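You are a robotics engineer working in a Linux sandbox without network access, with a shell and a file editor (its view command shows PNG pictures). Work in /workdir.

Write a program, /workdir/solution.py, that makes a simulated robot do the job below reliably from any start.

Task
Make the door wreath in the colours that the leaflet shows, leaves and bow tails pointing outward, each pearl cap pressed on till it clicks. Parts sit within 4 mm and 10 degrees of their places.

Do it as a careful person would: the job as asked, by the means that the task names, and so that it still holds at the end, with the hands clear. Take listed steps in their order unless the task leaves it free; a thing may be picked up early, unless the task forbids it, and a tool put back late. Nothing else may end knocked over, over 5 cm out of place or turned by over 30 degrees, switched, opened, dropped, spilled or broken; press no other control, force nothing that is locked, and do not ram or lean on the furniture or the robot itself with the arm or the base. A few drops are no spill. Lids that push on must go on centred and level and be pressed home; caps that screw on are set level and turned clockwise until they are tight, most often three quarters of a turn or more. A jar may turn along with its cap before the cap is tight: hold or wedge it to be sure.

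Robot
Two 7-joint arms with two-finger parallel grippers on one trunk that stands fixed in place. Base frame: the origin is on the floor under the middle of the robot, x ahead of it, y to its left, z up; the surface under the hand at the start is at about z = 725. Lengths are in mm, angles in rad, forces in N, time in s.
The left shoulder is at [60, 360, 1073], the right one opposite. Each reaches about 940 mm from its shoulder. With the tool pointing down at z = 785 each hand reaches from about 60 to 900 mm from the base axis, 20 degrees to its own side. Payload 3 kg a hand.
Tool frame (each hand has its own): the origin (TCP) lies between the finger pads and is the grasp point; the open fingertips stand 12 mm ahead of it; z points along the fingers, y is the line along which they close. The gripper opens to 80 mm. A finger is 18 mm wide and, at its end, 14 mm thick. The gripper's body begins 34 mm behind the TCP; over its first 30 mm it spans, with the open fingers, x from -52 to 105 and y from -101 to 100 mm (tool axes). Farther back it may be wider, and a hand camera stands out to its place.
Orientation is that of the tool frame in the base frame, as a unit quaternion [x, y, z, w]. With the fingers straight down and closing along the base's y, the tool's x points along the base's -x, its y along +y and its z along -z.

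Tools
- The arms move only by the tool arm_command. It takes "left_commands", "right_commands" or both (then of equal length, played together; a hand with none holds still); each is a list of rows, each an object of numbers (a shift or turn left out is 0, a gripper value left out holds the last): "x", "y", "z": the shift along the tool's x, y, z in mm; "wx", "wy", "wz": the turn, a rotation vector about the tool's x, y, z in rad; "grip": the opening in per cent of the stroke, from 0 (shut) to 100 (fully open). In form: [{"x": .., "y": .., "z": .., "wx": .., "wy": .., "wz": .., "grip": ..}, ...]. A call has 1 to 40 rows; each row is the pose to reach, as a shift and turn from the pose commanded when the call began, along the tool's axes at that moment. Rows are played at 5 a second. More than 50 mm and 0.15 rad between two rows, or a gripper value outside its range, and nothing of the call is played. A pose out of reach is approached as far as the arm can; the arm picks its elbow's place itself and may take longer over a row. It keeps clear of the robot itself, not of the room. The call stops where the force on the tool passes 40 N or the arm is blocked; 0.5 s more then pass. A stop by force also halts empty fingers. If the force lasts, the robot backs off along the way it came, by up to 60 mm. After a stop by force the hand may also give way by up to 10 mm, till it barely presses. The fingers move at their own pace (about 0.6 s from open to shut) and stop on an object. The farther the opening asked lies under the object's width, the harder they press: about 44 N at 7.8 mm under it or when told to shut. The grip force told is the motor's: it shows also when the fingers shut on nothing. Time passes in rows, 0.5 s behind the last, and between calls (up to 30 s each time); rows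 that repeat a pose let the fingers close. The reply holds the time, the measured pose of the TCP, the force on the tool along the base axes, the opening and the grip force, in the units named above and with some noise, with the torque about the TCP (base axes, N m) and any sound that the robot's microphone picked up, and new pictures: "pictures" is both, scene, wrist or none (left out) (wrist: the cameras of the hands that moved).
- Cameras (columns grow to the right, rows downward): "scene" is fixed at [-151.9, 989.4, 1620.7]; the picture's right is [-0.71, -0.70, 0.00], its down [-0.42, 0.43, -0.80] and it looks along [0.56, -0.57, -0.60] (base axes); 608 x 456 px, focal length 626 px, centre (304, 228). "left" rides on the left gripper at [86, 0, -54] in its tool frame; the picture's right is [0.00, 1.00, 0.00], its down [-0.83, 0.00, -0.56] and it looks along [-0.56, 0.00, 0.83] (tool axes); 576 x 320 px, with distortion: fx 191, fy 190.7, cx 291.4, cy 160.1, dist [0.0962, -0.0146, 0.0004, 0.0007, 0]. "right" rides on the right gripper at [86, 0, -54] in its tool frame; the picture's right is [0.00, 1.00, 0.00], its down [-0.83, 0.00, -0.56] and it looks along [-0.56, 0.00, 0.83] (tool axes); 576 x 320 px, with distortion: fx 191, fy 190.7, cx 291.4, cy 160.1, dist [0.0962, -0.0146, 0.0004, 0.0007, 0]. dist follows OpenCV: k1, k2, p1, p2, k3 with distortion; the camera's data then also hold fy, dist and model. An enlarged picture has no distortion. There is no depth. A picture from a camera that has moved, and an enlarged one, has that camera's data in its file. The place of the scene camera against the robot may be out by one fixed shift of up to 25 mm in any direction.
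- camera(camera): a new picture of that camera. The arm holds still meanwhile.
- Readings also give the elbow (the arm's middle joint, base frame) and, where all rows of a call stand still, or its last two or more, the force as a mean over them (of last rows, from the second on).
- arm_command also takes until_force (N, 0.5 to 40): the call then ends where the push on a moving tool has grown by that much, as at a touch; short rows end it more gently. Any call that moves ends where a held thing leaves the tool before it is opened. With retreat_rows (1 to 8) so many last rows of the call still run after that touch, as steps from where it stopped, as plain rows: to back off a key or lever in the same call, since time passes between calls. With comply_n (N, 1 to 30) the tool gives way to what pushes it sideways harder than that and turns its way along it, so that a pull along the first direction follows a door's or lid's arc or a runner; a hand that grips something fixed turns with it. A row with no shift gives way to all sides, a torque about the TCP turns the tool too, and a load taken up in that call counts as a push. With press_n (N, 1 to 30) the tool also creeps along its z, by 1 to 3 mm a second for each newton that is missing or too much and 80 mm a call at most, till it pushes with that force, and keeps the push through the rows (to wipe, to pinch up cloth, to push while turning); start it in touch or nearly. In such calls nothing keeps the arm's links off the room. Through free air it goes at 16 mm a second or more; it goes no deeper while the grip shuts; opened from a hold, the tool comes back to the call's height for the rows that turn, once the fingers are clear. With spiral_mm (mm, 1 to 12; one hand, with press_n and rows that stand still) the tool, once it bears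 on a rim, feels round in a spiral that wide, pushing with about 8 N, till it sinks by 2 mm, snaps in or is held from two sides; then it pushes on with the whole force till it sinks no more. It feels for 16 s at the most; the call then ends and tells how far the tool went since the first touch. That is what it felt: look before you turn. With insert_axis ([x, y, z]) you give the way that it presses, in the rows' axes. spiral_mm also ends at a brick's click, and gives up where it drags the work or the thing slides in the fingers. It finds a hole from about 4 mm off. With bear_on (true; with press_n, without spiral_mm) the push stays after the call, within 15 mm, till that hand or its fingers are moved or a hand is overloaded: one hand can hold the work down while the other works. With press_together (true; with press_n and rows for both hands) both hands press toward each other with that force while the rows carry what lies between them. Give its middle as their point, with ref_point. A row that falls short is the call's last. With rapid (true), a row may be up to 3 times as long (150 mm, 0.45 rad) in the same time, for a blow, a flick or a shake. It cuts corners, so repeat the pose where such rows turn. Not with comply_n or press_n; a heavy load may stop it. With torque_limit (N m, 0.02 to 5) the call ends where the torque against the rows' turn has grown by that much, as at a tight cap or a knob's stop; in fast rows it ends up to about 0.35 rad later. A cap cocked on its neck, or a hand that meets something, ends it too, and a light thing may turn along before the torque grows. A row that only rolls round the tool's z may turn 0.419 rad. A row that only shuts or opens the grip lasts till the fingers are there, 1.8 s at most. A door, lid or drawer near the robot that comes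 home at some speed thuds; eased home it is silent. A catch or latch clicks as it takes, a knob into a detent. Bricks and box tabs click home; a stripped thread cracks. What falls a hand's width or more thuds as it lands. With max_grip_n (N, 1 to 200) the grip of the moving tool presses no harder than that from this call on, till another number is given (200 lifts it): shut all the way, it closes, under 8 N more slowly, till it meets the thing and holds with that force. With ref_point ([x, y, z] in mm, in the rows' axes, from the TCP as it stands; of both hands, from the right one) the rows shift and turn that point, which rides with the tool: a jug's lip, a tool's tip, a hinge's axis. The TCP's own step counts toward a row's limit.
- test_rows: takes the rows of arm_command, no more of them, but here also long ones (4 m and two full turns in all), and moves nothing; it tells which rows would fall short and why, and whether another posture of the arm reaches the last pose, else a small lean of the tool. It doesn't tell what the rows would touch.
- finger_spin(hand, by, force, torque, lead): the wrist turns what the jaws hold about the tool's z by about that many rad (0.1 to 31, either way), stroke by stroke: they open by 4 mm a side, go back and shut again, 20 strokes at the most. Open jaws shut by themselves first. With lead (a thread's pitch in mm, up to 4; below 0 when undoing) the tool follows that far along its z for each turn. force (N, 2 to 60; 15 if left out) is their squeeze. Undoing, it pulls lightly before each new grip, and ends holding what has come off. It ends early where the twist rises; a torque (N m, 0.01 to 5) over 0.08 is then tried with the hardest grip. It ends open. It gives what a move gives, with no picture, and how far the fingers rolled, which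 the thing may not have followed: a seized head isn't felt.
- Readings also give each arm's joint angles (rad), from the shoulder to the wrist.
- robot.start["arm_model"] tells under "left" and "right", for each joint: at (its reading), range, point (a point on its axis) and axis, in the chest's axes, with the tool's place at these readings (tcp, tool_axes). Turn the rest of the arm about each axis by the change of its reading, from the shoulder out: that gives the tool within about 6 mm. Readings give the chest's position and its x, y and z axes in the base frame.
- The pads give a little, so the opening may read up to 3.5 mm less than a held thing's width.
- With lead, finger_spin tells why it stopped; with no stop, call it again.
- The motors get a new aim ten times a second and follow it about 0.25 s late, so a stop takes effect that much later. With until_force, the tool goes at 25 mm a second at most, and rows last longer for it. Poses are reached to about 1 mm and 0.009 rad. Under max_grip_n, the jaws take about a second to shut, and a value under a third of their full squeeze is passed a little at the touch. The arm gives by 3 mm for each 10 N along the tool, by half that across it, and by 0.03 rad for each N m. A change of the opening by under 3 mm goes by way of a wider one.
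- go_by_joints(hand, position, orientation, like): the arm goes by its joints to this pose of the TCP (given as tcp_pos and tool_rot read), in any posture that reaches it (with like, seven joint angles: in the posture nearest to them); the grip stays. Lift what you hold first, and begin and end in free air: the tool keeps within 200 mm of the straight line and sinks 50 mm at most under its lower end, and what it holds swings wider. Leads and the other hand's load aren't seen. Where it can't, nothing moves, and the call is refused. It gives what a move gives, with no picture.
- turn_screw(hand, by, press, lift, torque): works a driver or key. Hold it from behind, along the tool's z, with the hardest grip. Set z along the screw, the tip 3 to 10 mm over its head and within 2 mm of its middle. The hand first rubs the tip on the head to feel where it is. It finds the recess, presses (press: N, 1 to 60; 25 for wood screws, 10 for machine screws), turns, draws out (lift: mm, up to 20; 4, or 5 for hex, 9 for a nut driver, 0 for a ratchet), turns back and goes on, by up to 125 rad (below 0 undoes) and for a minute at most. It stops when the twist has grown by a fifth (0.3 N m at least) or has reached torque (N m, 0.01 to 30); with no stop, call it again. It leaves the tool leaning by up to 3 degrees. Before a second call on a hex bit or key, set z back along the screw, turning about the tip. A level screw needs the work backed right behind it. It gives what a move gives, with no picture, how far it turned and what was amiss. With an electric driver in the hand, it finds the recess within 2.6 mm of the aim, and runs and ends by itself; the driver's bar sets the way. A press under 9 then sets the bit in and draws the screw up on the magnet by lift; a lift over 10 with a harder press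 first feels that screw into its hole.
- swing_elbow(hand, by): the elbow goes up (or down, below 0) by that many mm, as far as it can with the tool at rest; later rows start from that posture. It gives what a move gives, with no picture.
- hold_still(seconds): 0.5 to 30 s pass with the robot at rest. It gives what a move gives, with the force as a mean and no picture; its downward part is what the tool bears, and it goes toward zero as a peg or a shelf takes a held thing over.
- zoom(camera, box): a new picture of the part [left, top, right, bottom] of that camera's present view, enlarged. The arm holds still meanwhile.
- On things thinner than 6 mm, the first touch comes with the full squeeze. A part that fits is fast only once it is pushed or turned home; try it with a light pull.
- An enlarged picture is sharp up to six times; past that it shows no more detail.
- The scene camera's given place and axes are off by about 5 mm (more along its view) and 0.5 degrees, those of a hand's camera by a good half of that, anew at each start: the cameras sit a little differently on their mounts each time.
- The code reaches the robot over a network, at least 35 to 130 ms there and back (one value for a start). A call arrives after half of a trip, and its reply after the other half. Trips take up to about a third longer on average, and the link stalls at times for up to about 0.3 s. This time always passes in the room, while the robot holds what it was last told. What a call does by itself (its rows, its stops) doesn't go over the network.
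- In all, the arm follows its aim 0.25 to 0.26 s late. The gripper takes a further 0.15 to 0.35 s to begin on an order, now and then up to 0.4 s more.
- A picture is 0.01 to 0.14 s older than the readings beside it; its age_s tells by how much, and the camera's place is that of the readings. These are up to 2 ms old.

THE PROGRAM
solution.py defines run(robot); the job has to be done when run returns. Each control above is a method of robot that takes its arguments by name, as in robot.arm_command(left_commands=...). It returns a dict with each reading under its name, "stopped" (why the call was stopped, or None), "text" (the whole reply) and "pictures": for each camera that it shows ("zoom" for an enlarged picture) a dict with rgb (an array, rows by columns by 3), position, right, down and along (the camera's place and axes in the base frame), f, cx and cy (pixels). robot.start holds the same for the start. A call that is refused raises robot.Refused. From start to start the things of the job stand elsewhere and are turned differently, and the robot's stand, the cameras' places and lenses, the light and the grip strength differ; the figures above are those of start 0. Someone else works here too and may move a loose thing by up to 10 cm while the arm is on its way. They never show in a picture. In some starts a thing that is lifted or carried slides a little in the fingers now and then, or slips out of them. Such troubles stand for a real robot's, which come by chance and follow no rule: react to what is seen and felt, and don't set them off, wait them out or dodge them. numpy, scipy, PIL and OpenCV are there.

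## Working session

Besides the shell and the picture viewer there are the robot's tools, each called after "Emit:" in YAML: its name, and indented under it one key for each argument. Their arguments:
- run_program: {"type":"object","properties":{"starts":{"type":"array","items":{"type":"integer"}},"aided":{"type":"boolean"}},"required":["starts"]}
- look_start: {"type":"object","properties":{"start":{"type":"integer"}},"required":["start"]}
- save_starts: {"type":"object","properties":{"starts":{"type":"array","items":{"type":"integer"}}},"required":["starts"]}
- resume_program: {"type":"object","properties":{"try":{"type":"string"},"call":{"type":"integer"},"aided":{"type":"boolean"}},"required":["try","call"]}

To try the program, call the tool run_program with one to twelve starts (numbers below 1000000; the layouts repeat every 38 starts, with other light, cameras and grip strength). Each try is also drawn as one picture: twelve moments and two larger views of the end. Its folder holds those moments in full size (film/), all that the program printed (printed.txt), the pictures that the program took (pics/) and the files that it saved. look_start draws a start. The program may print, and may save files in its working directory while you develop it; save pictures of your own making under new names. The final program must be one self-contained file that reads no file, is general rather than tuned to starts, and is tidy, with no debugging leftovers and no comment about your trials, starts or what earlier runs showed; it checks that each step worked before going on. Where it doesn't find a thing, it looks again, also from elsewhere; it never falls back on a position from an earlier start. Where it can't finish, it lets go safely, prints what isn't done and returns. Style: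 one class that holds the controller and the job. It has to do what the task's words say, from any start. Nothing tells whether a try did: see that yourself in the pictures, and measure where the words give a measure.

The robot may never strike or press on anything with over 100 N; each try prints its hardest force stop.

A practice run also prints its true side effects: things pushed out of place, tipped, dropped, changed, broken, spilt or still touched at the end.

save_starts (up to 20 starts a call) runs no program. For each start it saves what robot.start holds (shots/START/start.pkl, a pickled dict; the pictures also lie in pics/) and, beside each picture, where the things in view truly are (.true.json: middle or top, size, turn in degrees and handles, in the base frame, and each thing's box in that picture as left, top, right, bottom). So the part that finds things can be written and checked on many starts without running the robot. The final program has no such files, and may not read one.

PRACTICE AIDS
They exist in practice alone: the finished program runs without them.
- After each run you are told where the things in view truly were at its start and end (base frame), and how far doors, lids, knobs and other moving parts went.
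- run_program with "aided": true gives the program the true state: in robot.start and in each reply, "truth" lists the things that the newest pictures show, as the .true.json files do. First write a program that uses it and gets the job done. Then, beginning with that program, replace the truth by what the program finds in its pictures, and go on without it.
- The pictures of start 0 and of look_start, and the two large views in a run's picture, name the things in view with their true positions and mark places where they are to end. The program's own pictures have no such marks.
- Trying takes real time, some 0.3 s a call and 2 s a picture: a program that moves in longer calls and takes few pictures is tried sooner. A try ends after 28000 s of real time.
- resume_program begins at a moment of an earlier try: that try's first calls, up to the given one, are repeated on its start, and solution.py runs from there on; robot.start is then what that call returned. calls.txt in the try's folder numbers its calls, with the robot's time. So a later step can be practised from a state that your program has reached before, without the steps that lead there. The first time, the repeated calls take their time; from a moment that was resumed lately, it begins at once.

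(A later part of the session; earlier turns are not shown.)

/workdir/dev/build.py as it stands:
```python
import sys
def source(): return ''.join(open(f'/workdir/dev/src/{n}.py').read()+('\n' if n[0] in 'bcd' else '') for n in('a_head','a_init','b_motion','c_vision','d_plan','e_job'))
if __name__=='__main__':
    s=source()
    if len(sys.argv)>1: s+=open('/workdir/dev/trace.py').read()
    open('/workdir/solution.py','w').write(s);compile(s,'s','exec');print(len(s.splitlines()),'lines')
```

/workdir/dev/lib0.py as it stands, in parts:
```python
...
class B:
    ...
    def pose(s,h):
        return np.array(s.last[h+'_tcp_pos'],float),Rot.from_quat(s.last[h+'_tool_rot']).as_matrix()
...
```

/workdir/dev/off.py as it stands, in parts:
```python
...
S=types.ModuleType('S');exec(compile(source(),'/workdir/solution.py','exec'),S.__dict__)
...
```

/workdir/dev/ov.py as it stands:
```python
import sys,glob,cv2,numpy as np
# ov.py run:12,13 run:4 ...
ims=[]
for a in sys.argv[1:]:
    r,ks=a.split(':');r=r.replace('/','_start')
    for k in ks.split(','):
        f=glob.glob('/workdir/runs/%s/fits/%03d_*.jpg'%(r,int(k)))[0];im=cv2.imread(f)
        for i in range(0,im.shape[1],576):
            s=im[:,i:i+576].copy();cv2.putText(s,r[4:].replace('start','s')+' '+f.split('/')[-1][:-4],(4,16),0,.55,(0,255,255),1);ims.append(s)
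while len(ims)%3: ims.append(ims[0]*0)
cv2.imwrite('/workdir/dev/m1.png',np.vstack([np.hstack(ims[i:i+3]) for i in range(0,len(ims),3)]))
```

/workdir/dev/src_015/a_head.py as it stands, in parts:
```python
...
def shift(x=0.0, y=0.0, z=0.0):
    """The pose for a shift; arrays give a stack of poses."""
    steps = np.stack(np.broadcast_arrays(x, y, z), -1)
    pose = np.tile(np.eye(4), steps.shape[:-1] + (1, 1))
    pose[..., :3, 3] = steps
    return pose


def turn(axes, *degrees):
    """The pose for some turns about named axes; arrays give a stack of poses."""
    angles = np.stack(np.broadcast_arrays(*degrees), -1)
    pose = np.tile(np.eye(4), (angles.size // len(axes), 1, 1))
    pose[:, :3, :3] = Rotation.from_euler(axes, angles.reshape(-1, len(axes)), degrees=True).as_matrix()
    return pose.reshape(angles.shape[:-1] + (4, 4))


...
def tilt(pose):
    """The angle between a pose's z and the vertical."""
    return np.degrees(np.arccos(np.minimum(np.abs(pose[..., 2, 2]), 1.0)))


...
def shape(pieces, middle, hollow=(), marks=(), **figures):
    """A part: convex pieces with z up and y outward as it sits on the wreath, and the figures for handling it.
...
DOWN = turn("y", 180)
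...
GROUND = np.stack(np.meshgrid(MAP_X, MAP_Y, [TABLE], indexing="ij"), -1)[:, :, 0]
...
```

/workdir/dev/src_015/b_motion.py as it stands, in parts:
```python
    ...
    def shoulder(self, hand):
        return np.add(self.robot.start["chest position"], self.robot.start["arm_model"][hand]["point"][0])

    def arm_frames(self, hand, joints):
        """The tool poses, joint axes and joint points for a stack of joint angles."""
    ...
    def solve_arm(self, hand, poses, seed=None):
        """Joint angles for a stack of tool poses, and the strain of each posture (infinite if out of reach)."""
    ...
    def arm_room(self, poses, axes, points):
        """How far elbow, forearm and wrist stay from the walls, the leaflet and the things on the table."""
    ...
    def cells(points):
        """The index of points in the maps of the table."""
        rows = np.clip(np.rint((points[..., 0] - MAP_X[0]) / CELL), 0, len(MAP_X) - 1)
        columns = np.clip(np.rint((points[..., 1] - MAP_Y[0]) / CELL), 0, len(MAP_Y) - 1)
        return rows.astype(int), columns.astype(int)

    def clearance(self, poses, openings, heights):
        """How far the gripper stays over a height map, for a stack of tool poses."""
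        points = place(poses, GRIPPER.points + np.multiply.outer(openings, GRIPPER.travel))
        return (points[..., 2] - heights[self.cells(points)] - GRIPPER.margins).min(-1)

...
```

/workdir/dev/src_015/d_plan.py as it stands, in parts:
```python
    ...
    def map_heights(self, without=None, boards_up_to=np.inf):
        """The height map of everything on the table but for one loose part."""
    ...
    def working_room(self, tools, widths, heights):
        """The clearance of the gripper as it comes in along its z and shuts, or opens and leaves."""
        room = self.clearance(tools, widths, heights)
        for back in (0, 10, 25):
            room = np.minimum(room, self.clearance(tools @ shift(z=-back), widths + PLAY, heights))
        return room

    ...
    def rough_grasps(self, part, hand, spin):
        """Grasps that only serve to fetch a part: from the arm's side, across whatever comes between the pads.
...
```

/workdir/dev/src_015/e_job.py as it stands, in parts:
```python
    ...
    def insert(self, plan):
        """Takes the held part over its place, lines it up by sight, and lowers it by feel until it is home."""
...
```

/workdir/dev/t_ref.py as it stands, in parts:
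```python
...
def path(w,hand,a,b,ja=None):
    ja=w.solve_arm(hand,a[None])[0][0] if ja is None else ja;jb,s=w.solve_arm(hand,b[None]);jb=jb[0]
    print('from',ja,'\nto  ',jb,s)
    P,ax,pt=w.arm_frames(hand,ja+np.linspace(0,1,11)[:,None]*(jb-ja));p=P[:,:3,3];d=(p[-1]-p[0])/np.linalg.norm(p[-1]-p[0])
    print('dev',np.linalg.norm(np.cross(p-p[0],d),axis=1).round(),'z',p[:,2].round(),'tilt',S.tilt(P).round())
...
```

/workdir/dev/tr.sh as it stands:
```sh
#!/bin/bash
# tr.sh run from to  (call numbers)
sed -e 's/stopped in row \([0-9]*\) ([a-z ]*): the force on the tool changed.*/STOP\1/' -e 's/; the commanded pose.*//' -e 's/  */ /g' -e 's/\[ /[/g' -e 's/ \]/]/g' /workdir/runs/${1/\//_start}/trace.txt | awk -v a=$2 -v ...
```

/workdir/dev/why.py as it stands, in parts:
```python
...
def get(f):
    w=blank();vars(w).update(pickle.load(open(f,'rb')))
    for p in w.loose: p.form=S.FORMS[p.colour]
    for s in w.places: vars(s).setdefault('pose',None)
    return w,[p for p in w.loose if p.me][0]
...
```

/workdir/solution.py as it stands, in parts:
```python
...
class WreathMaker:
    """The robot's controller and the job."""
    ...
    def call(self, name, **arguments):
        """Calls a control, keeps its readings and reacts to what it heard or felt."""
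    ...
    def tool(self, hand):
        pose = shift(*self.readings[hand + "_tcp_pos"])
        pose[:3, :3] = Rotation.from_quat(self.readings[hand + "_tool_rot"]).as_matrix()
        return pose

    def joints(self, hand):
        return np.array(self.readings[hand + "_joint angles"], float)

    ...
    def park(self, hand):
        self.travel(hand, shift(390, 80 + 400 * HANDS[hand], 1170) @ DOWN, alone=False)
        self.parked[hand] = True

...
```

```bash
cd /workdir; cat dev/why.py; cat dev/t_rel.py; ls runs/015_start21/fits/*plan* runs/015_start18/fits/*plan* runs/015_start28/fits/*plan*; grep -n "passed its limit" runs/015_start{17,31}/trace.txt | cut -c1-200; python dev/ov.py 015/17:146,147,150
```

```text
import sys;sys.path.insert(0,'/workdir/dev')
from off import *
def get(f):
    w=blank();vars(w).update(pickle.load(open(f,'rb')))
    for p in w.loose: p.form=S.FORMS[p.colour]
    for s in w.places: vars(s).setdefault('pose',None)
    return w,[p for p in w.loose if p.me][0]
def why(w,p,more=0):
    H=w.map_heights(p);print(p.colour,p.point,'tilt',np.degrees(np.arccos(p.pose[2,2])).round(),'yaw',yaw(p.pose),'setbacks',len(w.setbacks_of(p)))
    for hand in S.HANDS:
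      for name,o in[('std',p.form.grasps)]+[('rough%d'%k,w.rough_grasps(p,hand,k)) for k in(0,-20,20,-40,40)]:
        idx=np.flatnonzero((p.pose@o.poses)[:,2,2]<-.45);tools=p.pose@o.poses[idx]
        room=w.working_room(tools,o.widths[idx],w.map_heights(p,p.cloud[:,2].min()));j,s=w.solve_arm(hand,tools);ok=np.isfinite(s)
        pk=w.plan_picks(p,hand,o,H);r=len(pk.costs) and w.plan_relay(p,pk,H);q=len(pk.costs) and name=='std' and w.free_places(p.colour) and w.plan_seating(p,pk,w.free_places(p.colour),H)
        print(hand,name,len(idx),'clear',(room>0).sum(),'reach',ok.sum(),'both',(ok&(room>0)).sum(),'bestroom',np.sort(room[ok])[::-1][:4],'picks',np.sort(pk.costs)[:3],'relay',r and round(r.cost,1),'seat',q and round(q.cost,1))
        if more:
            for i in np.flatnonzero(ok)[np.argsort(-room[ok])[:more]]: print('    tilt %.0f yaw %.0f room %.1f'%(S.tilt(tools[i]),yaw(tools[i]),room[i]),tools[i,:3,3],tools[i,:3,2])
    im=np.repeat(np.clip((w.map_heights()-725)*5,0,255).astype(np.uint8)[...,None],3,2);cv2.imwrite('/workdir/dev/m1.png',im[::-1,::-1])
if __name__=='__main__': why(*get(sys.argv[1]),int(sys.argv[2]) if len(sys.argv)>2 else 0)
import sys;sys.path.insert(0,'dev')
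from why import *
import tracemalloc
def desc(p,r):
    if r is None: return 'NONE'
    u=r.target[2,:3];return "%s %s c%.1f w%.0f tilt %.0f/%.0f up(%.0f,%.0f) z%.2f grasp %s closing %s"%(r.hand,r.place.step if r.place else 'R',r.cost,r.width,S.tilt(p.pose@r.grasp),S.tilt(r.target@r.grasp),*np.degrees(np.arcsin(u[:2])),u[2],r.grasp[:3,3].round(1),r.grasp[:3,1].round(2))
if __name__=='__main__':
  for a in sys.argv[1:]:
    r,ks=a.split(':')
    for k in ks.split(','):
        w,p=get('runs/%s/fits/%03d_plan.pkl'%(r.replace('/','_start'),int(k)));p.moves=0;w.setbacks=[];t=time.time()
        print(r,k,p.point.round(),'t%.0f'%np.degrees(np.arccos(p.pose[2,2])),desc(p,w.plan(p,w.free_places(p.colour))),'%.1fs'%(time.time()-t))
runs/015_start18/fits/012_plan.pkl
runs/015_start18/fits/015_plan.pkl
runs/015_start18/fits/018_plan.pkl
runs/015_start18/fits/042_plan.pkl
runs/015_start18/fits/049_plan.pkl
runs/015_start18/fits/063_plan.pkl
runs/015_start21/fits/012_plan.pkl
runs/015_start21/fits/033_plan.pkl
runs/015_start21/fits/043_plan.pkl
runs/015_start21/fits/057_plan.pkl
runs/015_start21/fits/061_plan.pkl
runs/015_start21/fits/062_plan.pkl
runs/015_start21/fits/063_plan.pkl
runs/015_start21/fits/064_plan.pkl
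runs/015_start21/fits/065_plan.pkl
runs/015_start21/fits/066_plan.pkl
runs/015_start21/fits/067_plan.pkl
runs/015_start21/fits/068_plan.pkl
runs/015_start21/fits/069_plan.pkl
runs/015_start21/fits/070_plan.pkl
runs/015_start21/fits/163_plan.pkl
runs/015_start21/fits/164_plan.pkl
runs/015_start21/fits/165_plan.pkl
runs/015_start21/fits/166_plan.pkl
runs/015_start21/fits/167_plan.pkl
runs/015_start21/fits/168_plan.pkl
runs/015_start21/fits/169_plan.pkl
runs/015_start21/fits/170_plan.pkl
runs/015_start21/fits/171_plan.pkl
runs/015_start28/fits/012_plan.pkl
runs/015_start28/fits/022_plan.pkl
runs/015_start28/fits/046_plan.pkl
runs/015_start28/fits/119_plan.pkl
runs/015_start28/fits/122_plan.pkl
runs/015_start17/trace.txt:297:  #520 let_go/set_opening r [544.6  59.7 767. ] F [-1.5 -0.7  2.6] w 23.1 stopped in row 2 (right hand): the force on the tool passed its limit at 40 N (the readings are
runs/015_start31/trace.txt:428:  #649 <genexpr>/set_opening r [ 561.7 -503.2  753.4] F [-1.2  0.   2.8] w 15.2 stopped in row 1 (right hand): the force on the tool passed its limit at 40 N (the readin
```

View /workdir/dev/m1.png

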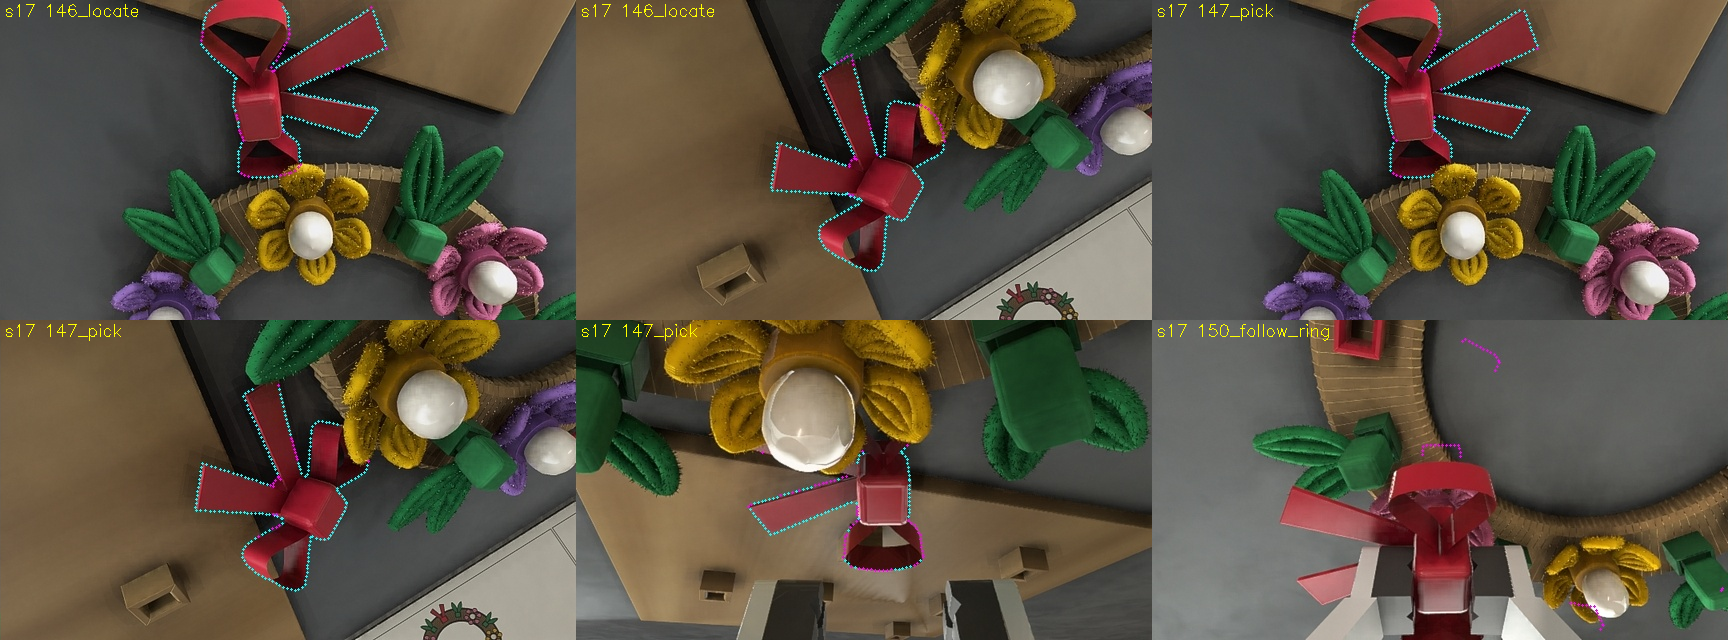

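```bash
cd /workdir; dev/tr.sh 015/17 499 523; echo; dev/tr.sh 015/31 643 662; echo;  dev/tr.sh 015/31 410 420;  dev/tr.sh 015/31 509 548 
```

```text
PLAN #499 white right to 2 cost 0.2 w 18 tilt 0/0 grasp [-0. 0. 18.] y120 t180 target [547. 60.9 749.9] y-101 t0
 #500 pick/set_opening r [390. -319.8 1169.9] F [-0.6 0.5 0.9] w 30.4 
 fit 97 pick q1.00 [-0. 0. -0.1 0. -0. 0.] 
 fit 98 pick q1.00 [-0. 0.1 0.1 0. 0. -0.] 
 #506 pick/slide r [443.1 270. 742.5] F [0.6 0.4 -0.2] w 30.4 
 #507 <genexpr>/set_opening r [443.1 270. 742.4] F [-0.1 -0.7 -0.5] w 17.4 
 #508 pick/slide r [442.3 270.5 788.6] F [-0.3 0.7 0.] w 17.4 
 #509 travel/swing r [545.7 45.5 872.8] F [0.1 -0.7 0.1] w 17.4 
 #510 travel/swing r [547.1 61. 803.8] F [-0.1 -0.2 0.5] w 17.4 
 fit 99 measure_held q0.59 [-0.2 0. 0.3 -0. 0. 0.] 
 fit 100 measure_held q0.61 [-2.9 0.1 1.4 -0.1 -0. 0.] 
 fit 101 measure_held q0.59 [2.4 0. -0.7 0. 0. -0.] 
 fit 102 measure_held q0.30 [2.2 0. 0.2 -0.1 -0. 0.] 
 fit 103 measure_held q0.13 [0.2 0. 0.3 -0. 0. 0.] 
 fit 104 follow_ring q0.84 [-0.3 0.1 -0. 0. -0. -0.1] 
 #515 insert/slide r [546.6 60.7 777.7] F [0.3 -0.4 -0.1] w 17.4 
 #516 insert/slide r [546.1 60.4 768.7] F [-0.2 -0.3 0.7] w 17.4 STOP11
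 #517 press_home/push r [546.7 60.9 767.3] F [-2.2 -2.5 14.2] w 17.4 heard: snap
 dt 2.5 ["right joints allow a turn about the tool's z of: [5.411, -1.396]"]
 #518 push/settle r [546.7 60.9 767.3] F [-3. -2.8 14.3] w 17.4 
 #519 push/slide r [545.5 60.4 767.3] F [2.3 1.9 1.] w 17.4 
 #520 let_go/set_opening r [544.6 59.7 767.] F [-1.5 -0.7 2.6] w 23.1 stopped in row 2 (right hand): the force on the tool passed its limit at 40 N (the readings are from after the stop)
 #521 withdraw/slide r [546.3 60.2 812.] F [0.4 0.5 -0.3] w 23.2 
 fit 105 follow_ring q0.94 [-0.6 0.9 -0. -0. -0. -0.1] 
 fit 106 check_place q0.98 [0. 0.4 0.6 0. 0. -0.] 
-- #523 white pearl True clock 916 cpu 116
 fit 107 locate white [652.5 445.4 737.] q1.00 [651.1 445. 733.8] y11 t0 low 733.8 

PLAN #643 red right to RELAY cost 4.6 w 16 tilt 15/15 grasp [2.1 -0. 16.5] y-0 t165 target [450. -76. 737.] y180 t0
 #644 pick/set_opening r [548.8 -495.3 804.8] F [-0.1 -0.5 -1.] w 28.0 
 fit 148 pick q0.89 [0. 0. -0.1 -0.3 -0.1 0.] truth-fit [-0.1 0.5 0.1] y-86.0 t0
 fit 149 pick q0.99 [0. 0.1 -0. -0.1 -0.1 0.] truth-fit [-0.1 0.5 0.1] y-86.0 t0
 #648 pick/slide r [561.7 -503.4 753.4] F [0.4 -0.2 -0.7] w 28.0 
 #649 <genexpr>/set_opening r [561.7 -503.2 753.4] F [-1.2 0. 2.8] w 15.2 stopped in row 1 (right hand): the force on the tool passed its limit at 40 N (the readings are from after the stop)
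 #650 <genexpr>/set_opening r [561.8 -503.3 753.4] F [0.6 0.4 3.] w 15.2 
 #651 pick/slide r [561. -502.8 798.9] F [0.1 0.2 0.2] w 15.2 
 #652 travel/swing r [448. -75.5 798.4] F [-0.4 -0.1 -0.1] w 15.2 
 #653 put_down/slide r [447.8 -76.3 761.2] F [-0.1 0.2 -0.5] w 15.2 
 #654 put_down/slide r [447.2 -75.8 753.6] F [0.3 -0.4 0.1] w 15.2 STOP10
 #655 let_go/set_opening r [447.2 -75.8 753.6] F [0.8 1. 0.2] w 39.2 
 #656 withdraw/slide r [435.2 -75. 796.9] F [-0.1 1.2 -0.1] w 39.2 
-- #656 red bow True clock 1204 cpu 148
 fit 150 locate red [449. -81.9 742.2] q0.94 [450. -75.7 737.1] y180 t1 low 725.0 truth-fit [0.1 0. -0.1] y0.0 t0
PLAN #662 red left to 0 cost 0.2 w 16 tilt 1/0 grasp [-0. 0. 16.8] y180 t180 target [679.4 147.5 750.8] y-0 t0

PLAN #410 purple left to -6 cost 0.1 w 52 tilt 1/0 grasp [-0. 0. 17.] y150 t180 target [722.4 -42.3 738.8] y26 t0
 #411 pick/set_opening l [664.7 277.5 805.4] F [0.1 -0.4 0.3] w 63.5 
 fit 86 pick q0.94 [0. 0. 0.2 0.4 0.4 0.] truth-fit [-0. -0.4 0.2] y-128.0 t0
 fit 87 pick q0.98 [0.3 -0.1 -0.4 0.2 0. -0.] truth-fit [-0.4 -0.4 0.6] y-128.0 t0
 #415 pick/slide l [645.3 280.6 749.8] F [-0.7 0.9 -0.2] w 63.5 
 #416 <genexpr>/set_opening l [646.4 282.4 752.6] F [0.4 2.2 7.2] w 10.9 
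 #417 let_go/set_opening l [646.6 282.7 752.8] F [0.3 0.3 0.1] w 63.4 
 #418 withdraw/slide l [646.1 281.9 795.3] F [1.1 -0.2 0.9] w 63.4 
TROUBLE #418 purple blossom: the grip is 11 mm wide ['move_a_part', 'carry', 'pick']
-- #418 purple blossom False clock 756 cpu 94
 fit 88 locate purple [645.8 281.1 741.2] q0.93 [644.9 256.8 735.8] y76 t12 low 733.3 truth-fit [0.5 0.3 -0.1] y-133.0 t13
PLAN #509 white left to 6 cost 3.2 w 18 tilt 25/25 grasp [9.5 -0. 18.5] y-0 t155 target [636.1 -43.1 749.9] y95 t0
 #510 pick/set_opening l [850.9 296.1 798.6] F [0.6 0.1 -0.8] w 30.5 
 fit 110 pick q0.97 [0.1 0.2 0.3 -0. -0. 0.] 
 fit 111 pick q0.94 [0. 0.1 0.1 -0. -0. 0.] 
 #514 pick/slide l [876. 300. 743.8] F [0.4 0.8 -0.4] w 30.5 
 #515 <genexpr>/set_opening l [876. 300. 743.7] F [-0.6 0. 0.7] w 16.5 
 #516 pick/slide l [876. 299.5 789.4] F [-1.1 -0.1 -0.4] w 16.5 
 #517 travel/swing l [861.2 301.9 858.8] F [0.2 1.1 0.4] w 16.5 
 #518 travel/swing l [636.5 -31.9 803.5] F [0. -0.1 -0.3] w 16.5 
 fit 112 measure_held q0.72 [0.3 -0. -0.4 0. -0. 0.] 
 fit 113 measure_held q0.73 [-1.9 0. 0.4 -0. -0. -0.] 
 fit 114 measure_held q0.70 [2.7 -0. -1.2 0.1 -0. 0.] 
 fit 115 measure_held q0.72 [-1.9 -0. -4.2 0. -0. 0.] 
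 fit 116 measure_held q0.72 [2.6 -0. 3.4 0. 0. 0.] 
 fit 117 follow_ring q0.86 [0.1 0.5 0. 0. -0. -0.1] 
 #523 insert/slide l [635. -34.5 779.2] F [0. -0.3 -0.3] w 16.3 
 #524 insert/slide l [635.8 -35.2 775.1] F [0.9 0.7 1.1] w 16.3 STOP7
 #525 press_home/push l [636. -34.4 769.2] F [-3.6 3.8 11.] w 16.7 
 dt 2.6 ["left joints allow a turn about the tool's z of: [3.142, -3.84]"]
 #526 push/settle l [636.1 -34.3 769.] F [-2.6 3.9 10.] w 16.7 
 #527 push/slide l [635.8 -34.3 769.2] F [-0.2 1.4 4.6] w 16.7 
 #528 press_home/push l [636. -34.3 768.7] F [-3.5 3.7 13.4] w 16.7 
 dt 2.5 ["left joints allow a turn about the tool's z of: [3.142, -3.84]"]
 #529 push/settle l [635.9 -34.3 768.5] F [-2.7 3.7 13.] w 16.7 
 #530 push/slide l [635.5 -34.3 768.9] F [0.5 2.4 6.4] w 16.7 
 #531 let_go/set_opening l [635.2 -34. 769.9] F [-0.2 -0.1 -0.6] w 22.6 
 #532 withdraw/slide l [632.9 -15.4 805.9] F [-0.5 0.2 -0.8] w 22.6 
 fit 118 follow_ring q0.81 [0. -0.6 -0. 0. -0. 0.1] 
 fit 119 check_place q0.95 [0.6 -0.2 0.9 -0. 0. 0.] 
TROUBLE #534 white pearl: it doesn't seem to be home ['move_a_part', 'carry']
-- #534 white pearl False clock 977 cpu 123
 fit 120 locate white [636.3 -43.2 757.9] q0.99 [636.2 -42.6 751.2] y-55 t0 low 751.2 
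 #541 click_pearl/set_opening l [620.1 -41.8 826.] F [0. -0.4 -0.7] w 0.0 
 #543 click_pearl/slide l [636.8 -43.5 781.4] F [-0.9 0.2 0.7] w 0.0 STOP14
 #544 click_pearl/push l [637. -44. 780.1] F [-4.2 4.4 18.4] w 0.0 heard: snap
 dt 2.6 ["left joints allow a turn about the tool's z of: [4.887, -1.745]"]
 #546 push/slide l [636.9 -43.8 780.2] F [-1. -0.2 4.8] w 0.0 
 #547 withdraw/slide l [635.9 -42.6 821.8] F [0. -0.5 -0.6] w 0.0 
-- #547 white pearl True clock 1005 cpu 127
 fit 121 locate white [653.2 391.2 737.] q1.00 [655.1 408.7 733.6] y-79 t0 low 733.6 
```

```bash
cd /workdir; python dev/why.py runs/015_start21/fits/062_plan.pkl 2 2>&1 | head -34
```

```text
pink [961.83 504.21 733.57] tilt 2.0 yaw -106.39 setbacks 2
left std 308 clear 23 reach 0 both 0 bestroom [] picks [] relay 0 seat 0
left rough0 1250 clear 368 reach 0 both 0 bestroom [] picks [] relay 0 seat 0
left rough-20 522 clear 42 reach 0 both 0 bestroom [] picks [] relay 0 seat 0
left rough20 528 clear 43 reach 0 both 0 bestroom [] picks [] relay 0 seat 0
left rough-40 210 clear 4 reach 0 both 0 bestroom [] picks [] relay 0 seat 0
left rough40 222 clear 5 reach 0 both 0 bestroom [] picks [] relay 0 seat 0
right std 308 clear 23 reach 0 both 0 bestroom [] picks [] relay 0 seat 0
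right rough0 1284 clear 304 reach 0 both 0 bestroom [] picks [] relay 0 seat 0
right rough-20 604 clear 25 reach 0 both 0 bestroom [] picks [] relay 0 seat 0
right rough20 498 clear 41 reach 0 both 0 bestroom [] picks [] relay 0 seat 0
right rough-40 238 clear 1 reach 0 both 0 bestroom [] picks [] relay 0 seat 0
right rough40 194 clear 3 reach 0 both 0 bestroom [] picks [] relay 0 seat 0
```

```bash
cd /workdir; dev/tr.sh 015/18 118 190 | grep -v "travel/swing\|set_opening\|withdraw"; python dev/ov.py 015/18:12,15,18,21
```

```text
-- #119 green leaf True clock 207 cpu 41
 fit 12 locate green [694.6 -49.7 737.] q0.98 [704. -61.1 742.2] y161 t90 low 733.4 truth-fit [-0.1 -0.3 0.3] y160.0 t90
PLAN #125 green left to RELAY cost 16.1 w 16 tilt 25/60 grasp [-6.3 2.1 22.1] y-19 t115 target [774.7 42.9 737.2] y59 t5
 fit 13 pick q0.94 [-0. 0. -0. -0. 0. 0.3] truth-fit [-0.2 -0.3 0.2] y160.0 t90
 fit 14 pick q0.94 [0.2 -0.1 -0.6 -0.1 0.1 -0.] truth-fit [0.1 0.3 0.4] y160.0 t90
 #130 pick/slide l [711.3 -40.9 748.7] F [0.5 0.3 0.] w 28.4 
 #132 pick/slide l [713.1 -41.1 793.4] F [0.2 0.6 0.3] w 13.8 
 #135 put_down/slide l [771.5 40.4 766.8] F [-0.7 0.8 -0.3] w 13.5 
 #136 put_down/slide l [770.9 40. 760.8] F [0.1 -0.5 0.2] w 13.5 STOP10
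-- #138 green leaf True clock 253 cpu 49
 fit 15 locate green [763.6 50. 744.2] q0.94 [778.5 43.5 734.] y125 t90 low 725.2 truth-fit [-0.1 0.6 0.5] y124.0 t90
PLAN #145 green left to RELAY cost 22.1 w 29 tilt 10/10 grasp [-7.5 10. -0.1] y60 t86 target [590.8 131. 733.8] y125 t90
 fit 16 pick q0.94 [0. 0.1 -0.1 0.2 0. -0.] truth-fit [-0.1 0.5 0.5] y124.0 t90
 fit 17 pick q0.99 [-0.1 0.3 -0.2 0.3 0. 0.1] truth-fit [0.1 0.3 0.4] y124.0 t90
 #151 pick/slide l [774.1 49.2 743.8] F [0.4 -0.5 -0.5] w 41.8 
 #153 pick/slide l [774.8 49.5 789.2] F [-0.4 0.1 0.3] w 29.5 
 #156 put_down/slide l [585.1 137.1 751.] F [-0.1 0.1 0.3] w 29.5 
 #157 put_down/slide l [586.5 137.8 745.7] F [-0.7 0.7 0.3] w 29.5 STOP8
-- #159 green leaf True clock 298 cpu 56
 fit 18 locate green [587.9 144.8 740.1] q0.97 [589.9 129.9 734.5] y119 t90 low 725.6 truth-fit [0.1 0.6 0.1] y119.0 t90
PLAN #165 green left to RELAY cost 13.0 w 16 tilt 20/65 grasp [-6.7 2.2 23.4] y-19 t110 target [751.6 46.6 737.7] y-73 t5
 fit 19 pick q0.98 [0.2 0. 0. -0.1 0. 0.2] truth-fit [0.1 0.5 0.2] y119.0 t90
 fit 20 pick q0.99 [0.1 0. -0. -0.1 0.1 0.1] truth-fit [0.2 0.5 0.3] y119.0 t90
 #170 pick/slide l [610.9 141.1 741.2] F [0.2 -0.1 0.3] w 28.6 
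 #172 pick/slide l [610.2 142.5 785.3] F [-0.1 -0.2 0.5] w 13.8 
 #175 put_down/slide l [751. 52.1 768.9] F [0.1 -0.1 -0.2] w 13.8 
 #176 put_down/slide l [752.5 50.9 762.4] F [-0.1 0.2 0.2] w 13.8 STOP8
-- #178 green leaf True clock 343 cpu 64
 fit 21 locate green [764.8 49.6 743.5] q0.97 [758.7 49.5 736.6] y-93 t22 low 724.8 truth-fit [0.6 0.3 -0.2] y-93.0 t23
PLAN #184 green left to 5 cost 1.1 w 14 tilt 7/15 grasp [-0. -2.3 17.8] y-90 t165 target [661. 75.7 750.4] y-134 t0
 fit 22 pick q0.97 [0. -0. -0.1 0.3 0.1 0.] truth-fit [0.6 0.3 -0.2] y-93.0 t23
 fit 23 pick q0.99 [0. -0.3 0.2 0. 0. 0.1] truth-fit [0.8 0.3 -0.5] y-93.0 t23
 #189 pick/slide l [762.4 49.8 754.8] F [-0.1 0.8 0.2] w 26.9 
```

View /workdir/dev/m1.png

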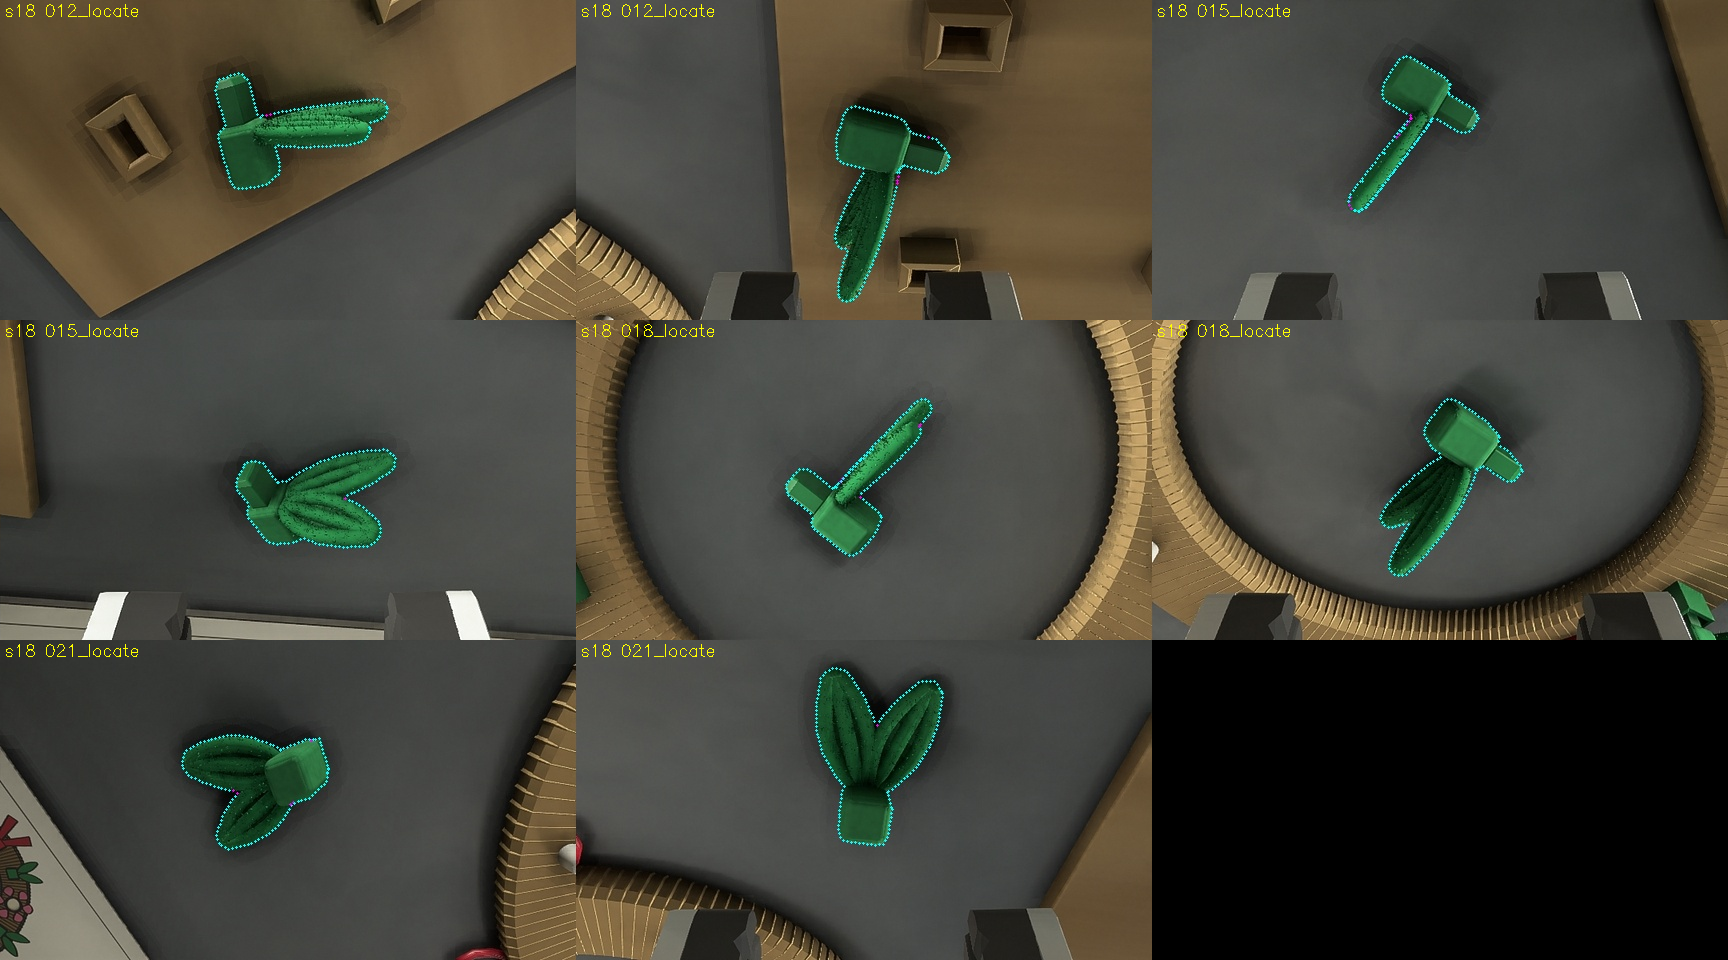

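```bash
cd /workdir; cat > /tmp/t.py <<'EOF'
import sys;sys.path.insert(0,'/workdir/dev')
from why import *
w,p=get('runs/015_start21/fits/062_plan.pkl');h='left'
for e in (0.1,0.2,0.3,0.4,0.46,0.52,0.6,0.8):
    P=w.arm_frames(h,np.array([[0,1.2,0,e,0,0.5,0]]))[0][0];print(e,np.linalg.norm(P[:3,3]-207*P[:3,2]-w.shoulder(h)).round(1))
o=w.rough_grasps(p,h,0);tools=p.pose@o.poses;room=w.working_room(tools,o.widths,w.map_heights(p,p.cloud[:,2].min()));t=tools[room>0]
d=np.linalg.norm(t[:,:3,3]-207*t[:,:3,2]-w.shoulder(h),axis=1);print(np.sort(d)[:10],S.tilt(t)[np.argsort(d)[:10]],t[d.argmin()])
d=np.linalg.norm(tools[:,:3,3]-207*tools[:,:3,2]-w.shoulder(h),axis=1);i=np.argsort(d)[:300:20];print(d[i],S.tilt(tools)[i],room[i],sep='\n')
j,s=w.solve_arm(h,tools[i]);print(j,s);print(w.arm_room(*w.arm_frames(h,j)))
print(w.shoulder(h),w.surroundings[w.cells(p.point+np.array([[0,0,0],[30,0,0],[0,50,0],[0,-100,0],[0,100,0]]))])
EOF
python /tmp/t.py
```

```text
0.1 756.7
0.2 765.4
0.3 772.3
0.4 777.3
0.46 779.4
0.52 780.8
0.6 781.6
0.8 778.4
[766.11 768.88 770.01 772.65 779.14 780.67 782.9  783.41 784.6  785.53] [45. 45. 45. 45. 45. 45. 45. 45. 45. 45.] [[  0.7    0.16   0.7  938.83]
 [  0.11  -0.99   0.11 499.31]
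 [  0.71   0.    -0.71 741.99]
 [  0.     0.     0.     1.  ]]
[766.11 786.42 790.82 795.94 800.03 803.79 807.45 810.8  813.61 815.45 817.19 820.44 822.86 825.35 828.5 ]
[45. 45. 45. 45. 45. 37. 37. 37. 37. 37. 30. 45. 37. 30. 45.]
[    1.43     5.43    10.43   -20.12   -64.07     1.46     5.46     1.46     1.46    -6.28     1.49 -1221.12    -6.28     1.49   -20.12]
[[-0.16  1.7  -0.    0.39 -0.    0.26 -3.14]
 [-0.35  1.73  0.72  0.41 -0.36  0.38 -3.74]
 [-0.11  1.71 -0.23  0.34 -0.04  0.33 -2.76]
 [-0.06  1.71 -0.41  0.35 -0.09  0.39  0.72]
 [-0.02  1.68 -0.46  0.37 -0.21  0.5  -2.13]
 [-0.3   1.68  0.49  0.38 -0.21  0.52 -3.67]
 [-0.29  1.67  0.48  0.38 -0.2   0.52 -3.66]
 [-0.12  1.66 -0.15  0.37 -0.04  0.46 -2.84]
 [-0.16  1.67  0.    0.36 -0.    0.44 -3.14]
 [-0.2   1.67  0.15  0.36  0.04  0.46 -0.3 ]
 [-0.08  1.6  -0.18  0.42 -0.08  0.63 -2.62]
 [ 0.01  1.67 -0.49  0.36 -0.27  0.63 -1.93]
 [-0.27  1.65  0.34  0.38  0.14  0.59 -0.84]
 [-0.09  1.61 -0.18  0.4  -0.08  0.62  0.51]
 [-0.31  1.69  0.51  0.35  0.24  0.62 -1.2 ]] [inf inf inf inf inf inf inf inf inf inf inf inf inf inf inf]
[ 2.94 -3.19  6.86 -4.35  3.6  24.54 29.21 29.79 39.34 30.89 50.19 12.97 28.37 51.39  9.94]
[  59.9  359.9 1072.9] [725. 725. 725. 725. 725.]
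```

```bash
cd /workdir; cat > /tmp/t.py <<'EOF'
import sys;sys.path.insert(0,'/workdir/dev')
from why import *
w,p=get('runs/015_start21/fits/062_plan.pkl');h='left'
r=np.arange(820,1000,2.)
for tl,z in ((0,742),(20,742),(30,742),(37,742),(45,742),(50,746),(55,751),(60,756)):
  for flip in (0,180):
    T=S.shift(*w.shoulder(h)[:2],z)@S.turn('z',9)@S.shift(r)@S.turn('y',-tl)@S.DOWN@S.turn('z',flip)
    j,s=w.solve_arm(h,T);ok=np.isfinite(s)
    if ok.any(): i=np.flatnonzero(ok)[-1];print(tl,flip,r[i],j[i],w.arm_room(*w.arm_frames(h,j[i:i+2])),w.clearance(T[i],30,np.full(S.GROUND.shape[:2],725.)))
EOF
python /tmp/t.py; grep -h "left the tool" runs/01[2-5]*/trace.txt | cut -c1-80
```

```text
20 0 852.0 [-0.16  1.49  0.    0.58 -0.    0.72 -0.  ] [81.4  81.67] 2.021384308952406
20 180 852.0 [-0.16  1.49  0.    0.58 -0.    0.72 -3.14] [81.41 81.68] 2.021384308952406
30 0 870.0 [-0.16  1.51  0.    0.61 -0.    0.49 -0.  ] [52.25 52.31] 1.454105316100481
30 180 870.0 [-0.16  1.51  0.    0.61 -0.    0.5  -3.14] [52.26 52.33] 1.454105316100481
37 0 878.0 [-0.16  1.54  0.    0.62 -0.    0.34 -0.  ] [29.34 29.36] -6.426118621508863
37 180 878.0 [-0.16  1.54  0.    0.62 -0.    0.34 -3.14] [29.35 29.37] 1.319492875082915
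  #171 pick/slide l [ 451.6 -105.7  794.3] F [-0.8 -0.2  0. ] w 0.0 stopped in r
  #459 put_down/slide l [468.2  23.6 767.5] F [-0.6 -0.8  0.7] w 0.0 stopped in 
  #1001 travel/swing l [735.8  71.  803.2] F [ 0.1  0.2 -0.6] w 0.0 stopped (lef
TROUBLE #1001 white pearl the left arm was stopped: stopped (left hand): the hel
  #336 pick/set_opening l [789.  414.1 751.8] F [0.9 0.7 1. ] w 33.9 stopped in 
  #387 travel/swing l [778.7 419.4 828.9] F [-1.8  0.8  3.7] w 34.5 stopped (lef
TROUBLE #387 pink blossom the left arm was stopped: stopped (left hand): the hel
  #785 travel/swing r [561.2 111.  803.1] F [-0.9  0.   0.2] w 0.0 stopped (righ
  #117 travel/swing r [552.  122.2 800.5] F [-0.3  0.3  0. ] w 11.2 stopped (rig
  #516 pick/set_opening l [912.1 414.7 743.8] F [-1.2  0.6  4.1] w 10.0 stopped 
  #737 travel/swing l [867.  497.  804.6] F [-0.2  0.5 -0.1] w 0.1 stopped (left
TROUBLE #737 pink blossom: the left arm was stopped: stopped (left hand): the he
  #306 travel/swing l [499.7 -22.4 803.2] F [0.1 0.2 0.3] w 0.1 stopped (left ha
  #590 travel/swing l [554.7 188.8 868.7] F [-0.8  1.   1.8] w 0.0 stopped (left
  #683 travel/swing l [386.1 -34.4 804.9] F [-1.7  0.2  0.4] w 0.1 stopped (left
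  #268 travel/swing l [755.8 318.1 823.5] F [-2. -1.  2.] w 38.4 stopped (left h
  #601 pick/slide l [626.  408.9 797.2] F [-0.4 -0.2  0.1] w 0.0 stopped in row 
  #684 travel/swing r [ 691.3 -101.9  803. ] F [0.4 1.7 0.2] w 0.0 stopped (righ
  #394 travel/swing l [760.  232.5 842.2] F [-0.8 -0.7  0.9] w 33.9 stopped (lef
  #675 travel/swing r [508.5 122.5 872.9] F [ 0.4  0.5 -1.2] w 0.2 stopped (righ
  #310 travel/swing l [910.  473.9 849.4] F [-0.1 -0.1  0.9] w 0.2 stopped (left
  #397 travel/swing r [708.5  86.3 854.7] F [ 1.  -2.1  0.8] w 31.2 stopped (rig
  #534 travel/swing l [643.  245.1 802.6] F [ 0.2  0.1 -0.4] w 0.0 stopped (left
```

```bash
cd /workdir; python dev/build.py; cat >> solution.py <<'EOF'


def run(robot):
    np.set_printoptions(suppress=True, precision=2, linewidth=200)
    w = WreathMaker(robot)
    w.park("right")
    A = np.array([[-0.14, -0.93, -0.34, 432.2], [-0.99, 0.13, 0.04, 292.], [0, 0.34, -0.94, 801.4], [0, 0, 0, 1]])
    A[:3, :3] = Rotation.from_matrix(A[:3, :3]).as_matrix()
    B = shift(411.2, 312, 725.5) @ turn('z', -137) @ shift(0, 0, 17) @ turn('z', -90) @ DOWN @ shift(z=-45)
    def go(P, like=None):
        j = w.solve_arm("left", P[None], like)[0][0]
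        t = w.readings["clock"]
        try:
            r = w.call("go_by_joints", hand="left", position=P[:3, 3].tolist(), like=j.tolist(), orientation=Rotation.from_matrix(P[:3, :3]).as_quat().tolist())
            print(P[:3, 3], j, "->", w.joints("left") - j, "dt %.1f" % (r["clock"] - t), r["stopped"] and (r["stopped"], w.tool("left")))
        except robot.Refused as e: print(P[:3, 3], j, "refused", e)
    for dz in (200, 100, 50):
        go(shift(z=dz) @ A)
        G = shift(z=dz) @ B
        go(G, w.solve_arm("left", (shift(z=dz - 45) @ B)[None])[0][0])
    for x, y in ((330, 312), (350, 450), (400, 150), (450, 312)):
        for yaw in (0, 90, 150, -150):
            go(shift(x, y, 850) @ turn("z", yaw) @ DOWN)
    go(shift(z=70) @ A); go(A); go(B, w.solve_arm("left", (shift(z=-45) @ B)[None])[0][0])
    print(w.readings["text"])
EOF
```

```text
1615 lines
```

Emit:
run_program:
  starts: [15]
  aided: true

```text
start 15: the program ran to its end; ended at 115 s after 26 calls; force stops 0; side effects: none; picture: runs/016_start15/film.png
truly, at the start (base frame, mm): wreath ring middle [603.0, 10.0, 741.0], turned -1.0 degrees; pink blossom middle [695.0, 492.0, 737.0], turned -103.0 degrees; leaf sprig middle [558.0, -383.0, 741.0], turned -172.0 degrees; yellow blossom middle [411.0, 312.0, 733.0], turned -107.0 degrees; leaf sprig middle [629.0, -312.0, 745.0], turned -4.0 degrees; purple blossom middle [851.0, 363.0, 733.0], turned 100.0 degrees; leaf sprig middle [690.0, -444.0, 734.0], turned 66.0 degrees; purple blossom middle [340.0, 450.0, 733.0], turned 55.0 degrees; leaf sprig middle [394.0, -247.0, 733.0], turned -39.0 degrees; yellow blossom middle [420.0, 151.0, 733.0], turned -148.0 degrees; leaf sprig middle [563.0, -277.0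, 746.0], turned -102.0 degrees; pink blossom middle [600.0, 246.0, 741.0], turned -94.0 degrees; leaf sprig middle [866.0, -295.0, 733.0], turned -125.0 degrees; ribbon bow middle [833.0, -381.0, 740.0], turned 83.0 degrees; pearl cap middle [754.0, 171.0, 734.0], turned -109.0 degrees; pearl cap middle [464.0, 379.0, 734.0], turned -44.0 degrees
truly, at the end (base frame, mm): wreath ring middle [603.0, 10.0, 741.0], turned -1.0 degrees; pink blossom middle [695.0, 492.0, 737.0], turned -103.0 degrees; leaf sprig middle [558.0, -383.0, 741.0], turned -172.0 degrees; yellow blossom middle [411.0, 312.0, 733.0], turned -107.0 degrees; leaf sprig middle [629.0, -312.0, 745.0], turned -4.0 degrees; purple blossom middle [851.0, 363.0, 733.0], turned 100.0 degrees; leaf sprig middle [690.0, -444.0, 734.0], turned 66.0 degrees; purple blossom middle [340.0, 450.0, 733.0], turned 55.0 degrees; leaf sprig middle [394.0, -247.0, 733.0], turned -39.0 degrees; yellow blossom middle [420.0, 151.0, 733.0], turned -148.0 degrees; leaf sprig middle [563.0, -277.0, 746.0], turned -102.0 degrees; pink blossom middle [600.0, 246.0, 741.0], turned -94.0 degrees; leaf sprig middle [866.0, -295.0, 733.0], turned -125.0 degrees; ribbon bow middle [833.0, -381.0, 740.0], turned 83.0 degrees; pearl cap middle [754.0, 171.0, 734.0], turned -109.0 degrees; pearl cap middle [464.0, 379.0, 734.0], turned -44.0 degrees
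  -0.19 -0.    3.03 -0.    0.31 -0.3 ] -> [ 0.    0.01 -0.   -0.   -0.01 -0.    0.01] dt 2.9 None
[350. 450. 850.] [-0.3  -0.19 -0.    3.03 -0.    0.31  1.27] -> [-0.01  0.01  0.01 -0.    0.01 -0.01 -0.01] dt 2.9 None
[350. 450. 850.] [-0.88 -0.23  0.73  3.01  0.47  0.34  2.  ] -> [-0.02  0.    0.02 -0.    0.02 -0.   -0.01] dt 2.0 None
[350. 450. 850.] [-0.3  -0.19 -0.    3.03 -0.    0.31 -2.92] -> [-0.02  0.01  0.02  0.    0.02 -0.01 -0.02] dt 7.4 None
[400. 150. 850.] [ 0.55  0.04 -0.    2.73 -0.    0.37  0.55] -> [ 0.01 -0.   -0.01 -0.    0.    0.   -0.  ] dt 5.5 None
[400. 150. 850.] [ 0.78  0.04 -0.22  2.73  0.03  0.37  2.1 ] -> [ 0.33  0.01 -0.32 -0.    0.04  0.   -0.03] dt 2.8 None
[400. 150. 850.] [ 0.55  0.04 -0.    2.73 -0.    0.37 -3.11] -> [ 0.15  0.   -0.14  0.    0.03 -0.   -0.02] dt 7.7 None
[400. 150. 850.] [ 0.55  0.04 -0.    2.73 -0.    0.37 -2.06] -> [ 0.17  0.   -0.16  0.    0.02 -0.   -0.02] dt 2.2 None
[450. 312. 850.] [ 0.12  0.03 -0.    2.75 -0.    0.36  0.12] -> [ 0.06  0.   -0.06  0.    0.02  0.   -0.01] dt 3.7 None
[450. 312. 850.] [ 0.14  0.03 -0.02  2.75  0.    0.36  1.69] -> [ 0.08  0.   -0.08  0.   -0.01 -0.    0.01] dt 2.9 None
[450. 312. 850.] [ 0.05  0.03  0.07  2.75 -0.01  0.36 -3.54] -> [ 0.01 -0.   -0.01  0.    0.01  0.   -0.  ] dt 7.8 None
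[450. 312. 850.] [ 0.12  0.03 -0.    2.75 -0.    0.36 -2.5 ] -> [-0.04 -0.    0.04  0.    0.    0.   -0.  ] dt 2.2 None
[432.2 292.  871.4] [0.17 0.05 0.   2.55 0.02 0.88 1.59] -> [ 0.03 -0.   -0.03 -0.    0.    0.   -0.  ] dt 6.2 None
[432.2 292.  801.4] [0.17 0.25 0.   2.54 0.02 0.7  1.59] -> [ 0.03  0.   -0.02 -0.    0.01  0.   -0.01] dt 1.2 None
[411.2 312.  787.5] [-0.4   0.23  0.38  2.8  -0.59  0.15 -3.39] -> [-0.05  0.01  0.04 -0.01 -0.07  0.01  0.05] dt 7.4 None
clock: 114.9
left_tcp_pos: [411.1, 311.6, 787.5]
left_tool_rot: [0.918, -0.397, 0.0, -0.001]
left_contact_force: [-0.2, -0.4, -0.5]
left_moment: [0.02, 0.01, -0.03]
left_grip_width: 79.9
left_gripper_force: 0.1
left_joint angles: [-0.45, 0.234, 0.428, 2.798, -0.66, 0.162, -3.341]
left_elbow: [209.4, 393.7, 1364.8]
right_tcp_pos: [390.3, -320.1, 1170.3]
right_tool_rot: [0.0, 1.0, 0.0, 0.0]
right_contact_force: [0.1, -0.4, -0.6]
right_moment: [0.01, -0.03, 0.0]
right_grip_width: 80.2
right_gripper_force: 0.1
right_joint angles: [0.113, -0.726, 0.005, 2.475, 0.003, 1.393, 0.117]
right_elbow: [-88.3, -378.5, 1362.9]
chest position: [0.1, -0.0, 1073.2]
chest axes: [[1.0, 0.0, -0.0001], [0.0, 1.0, 0.0], [0.0001, 0.0, 1.0]]
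```

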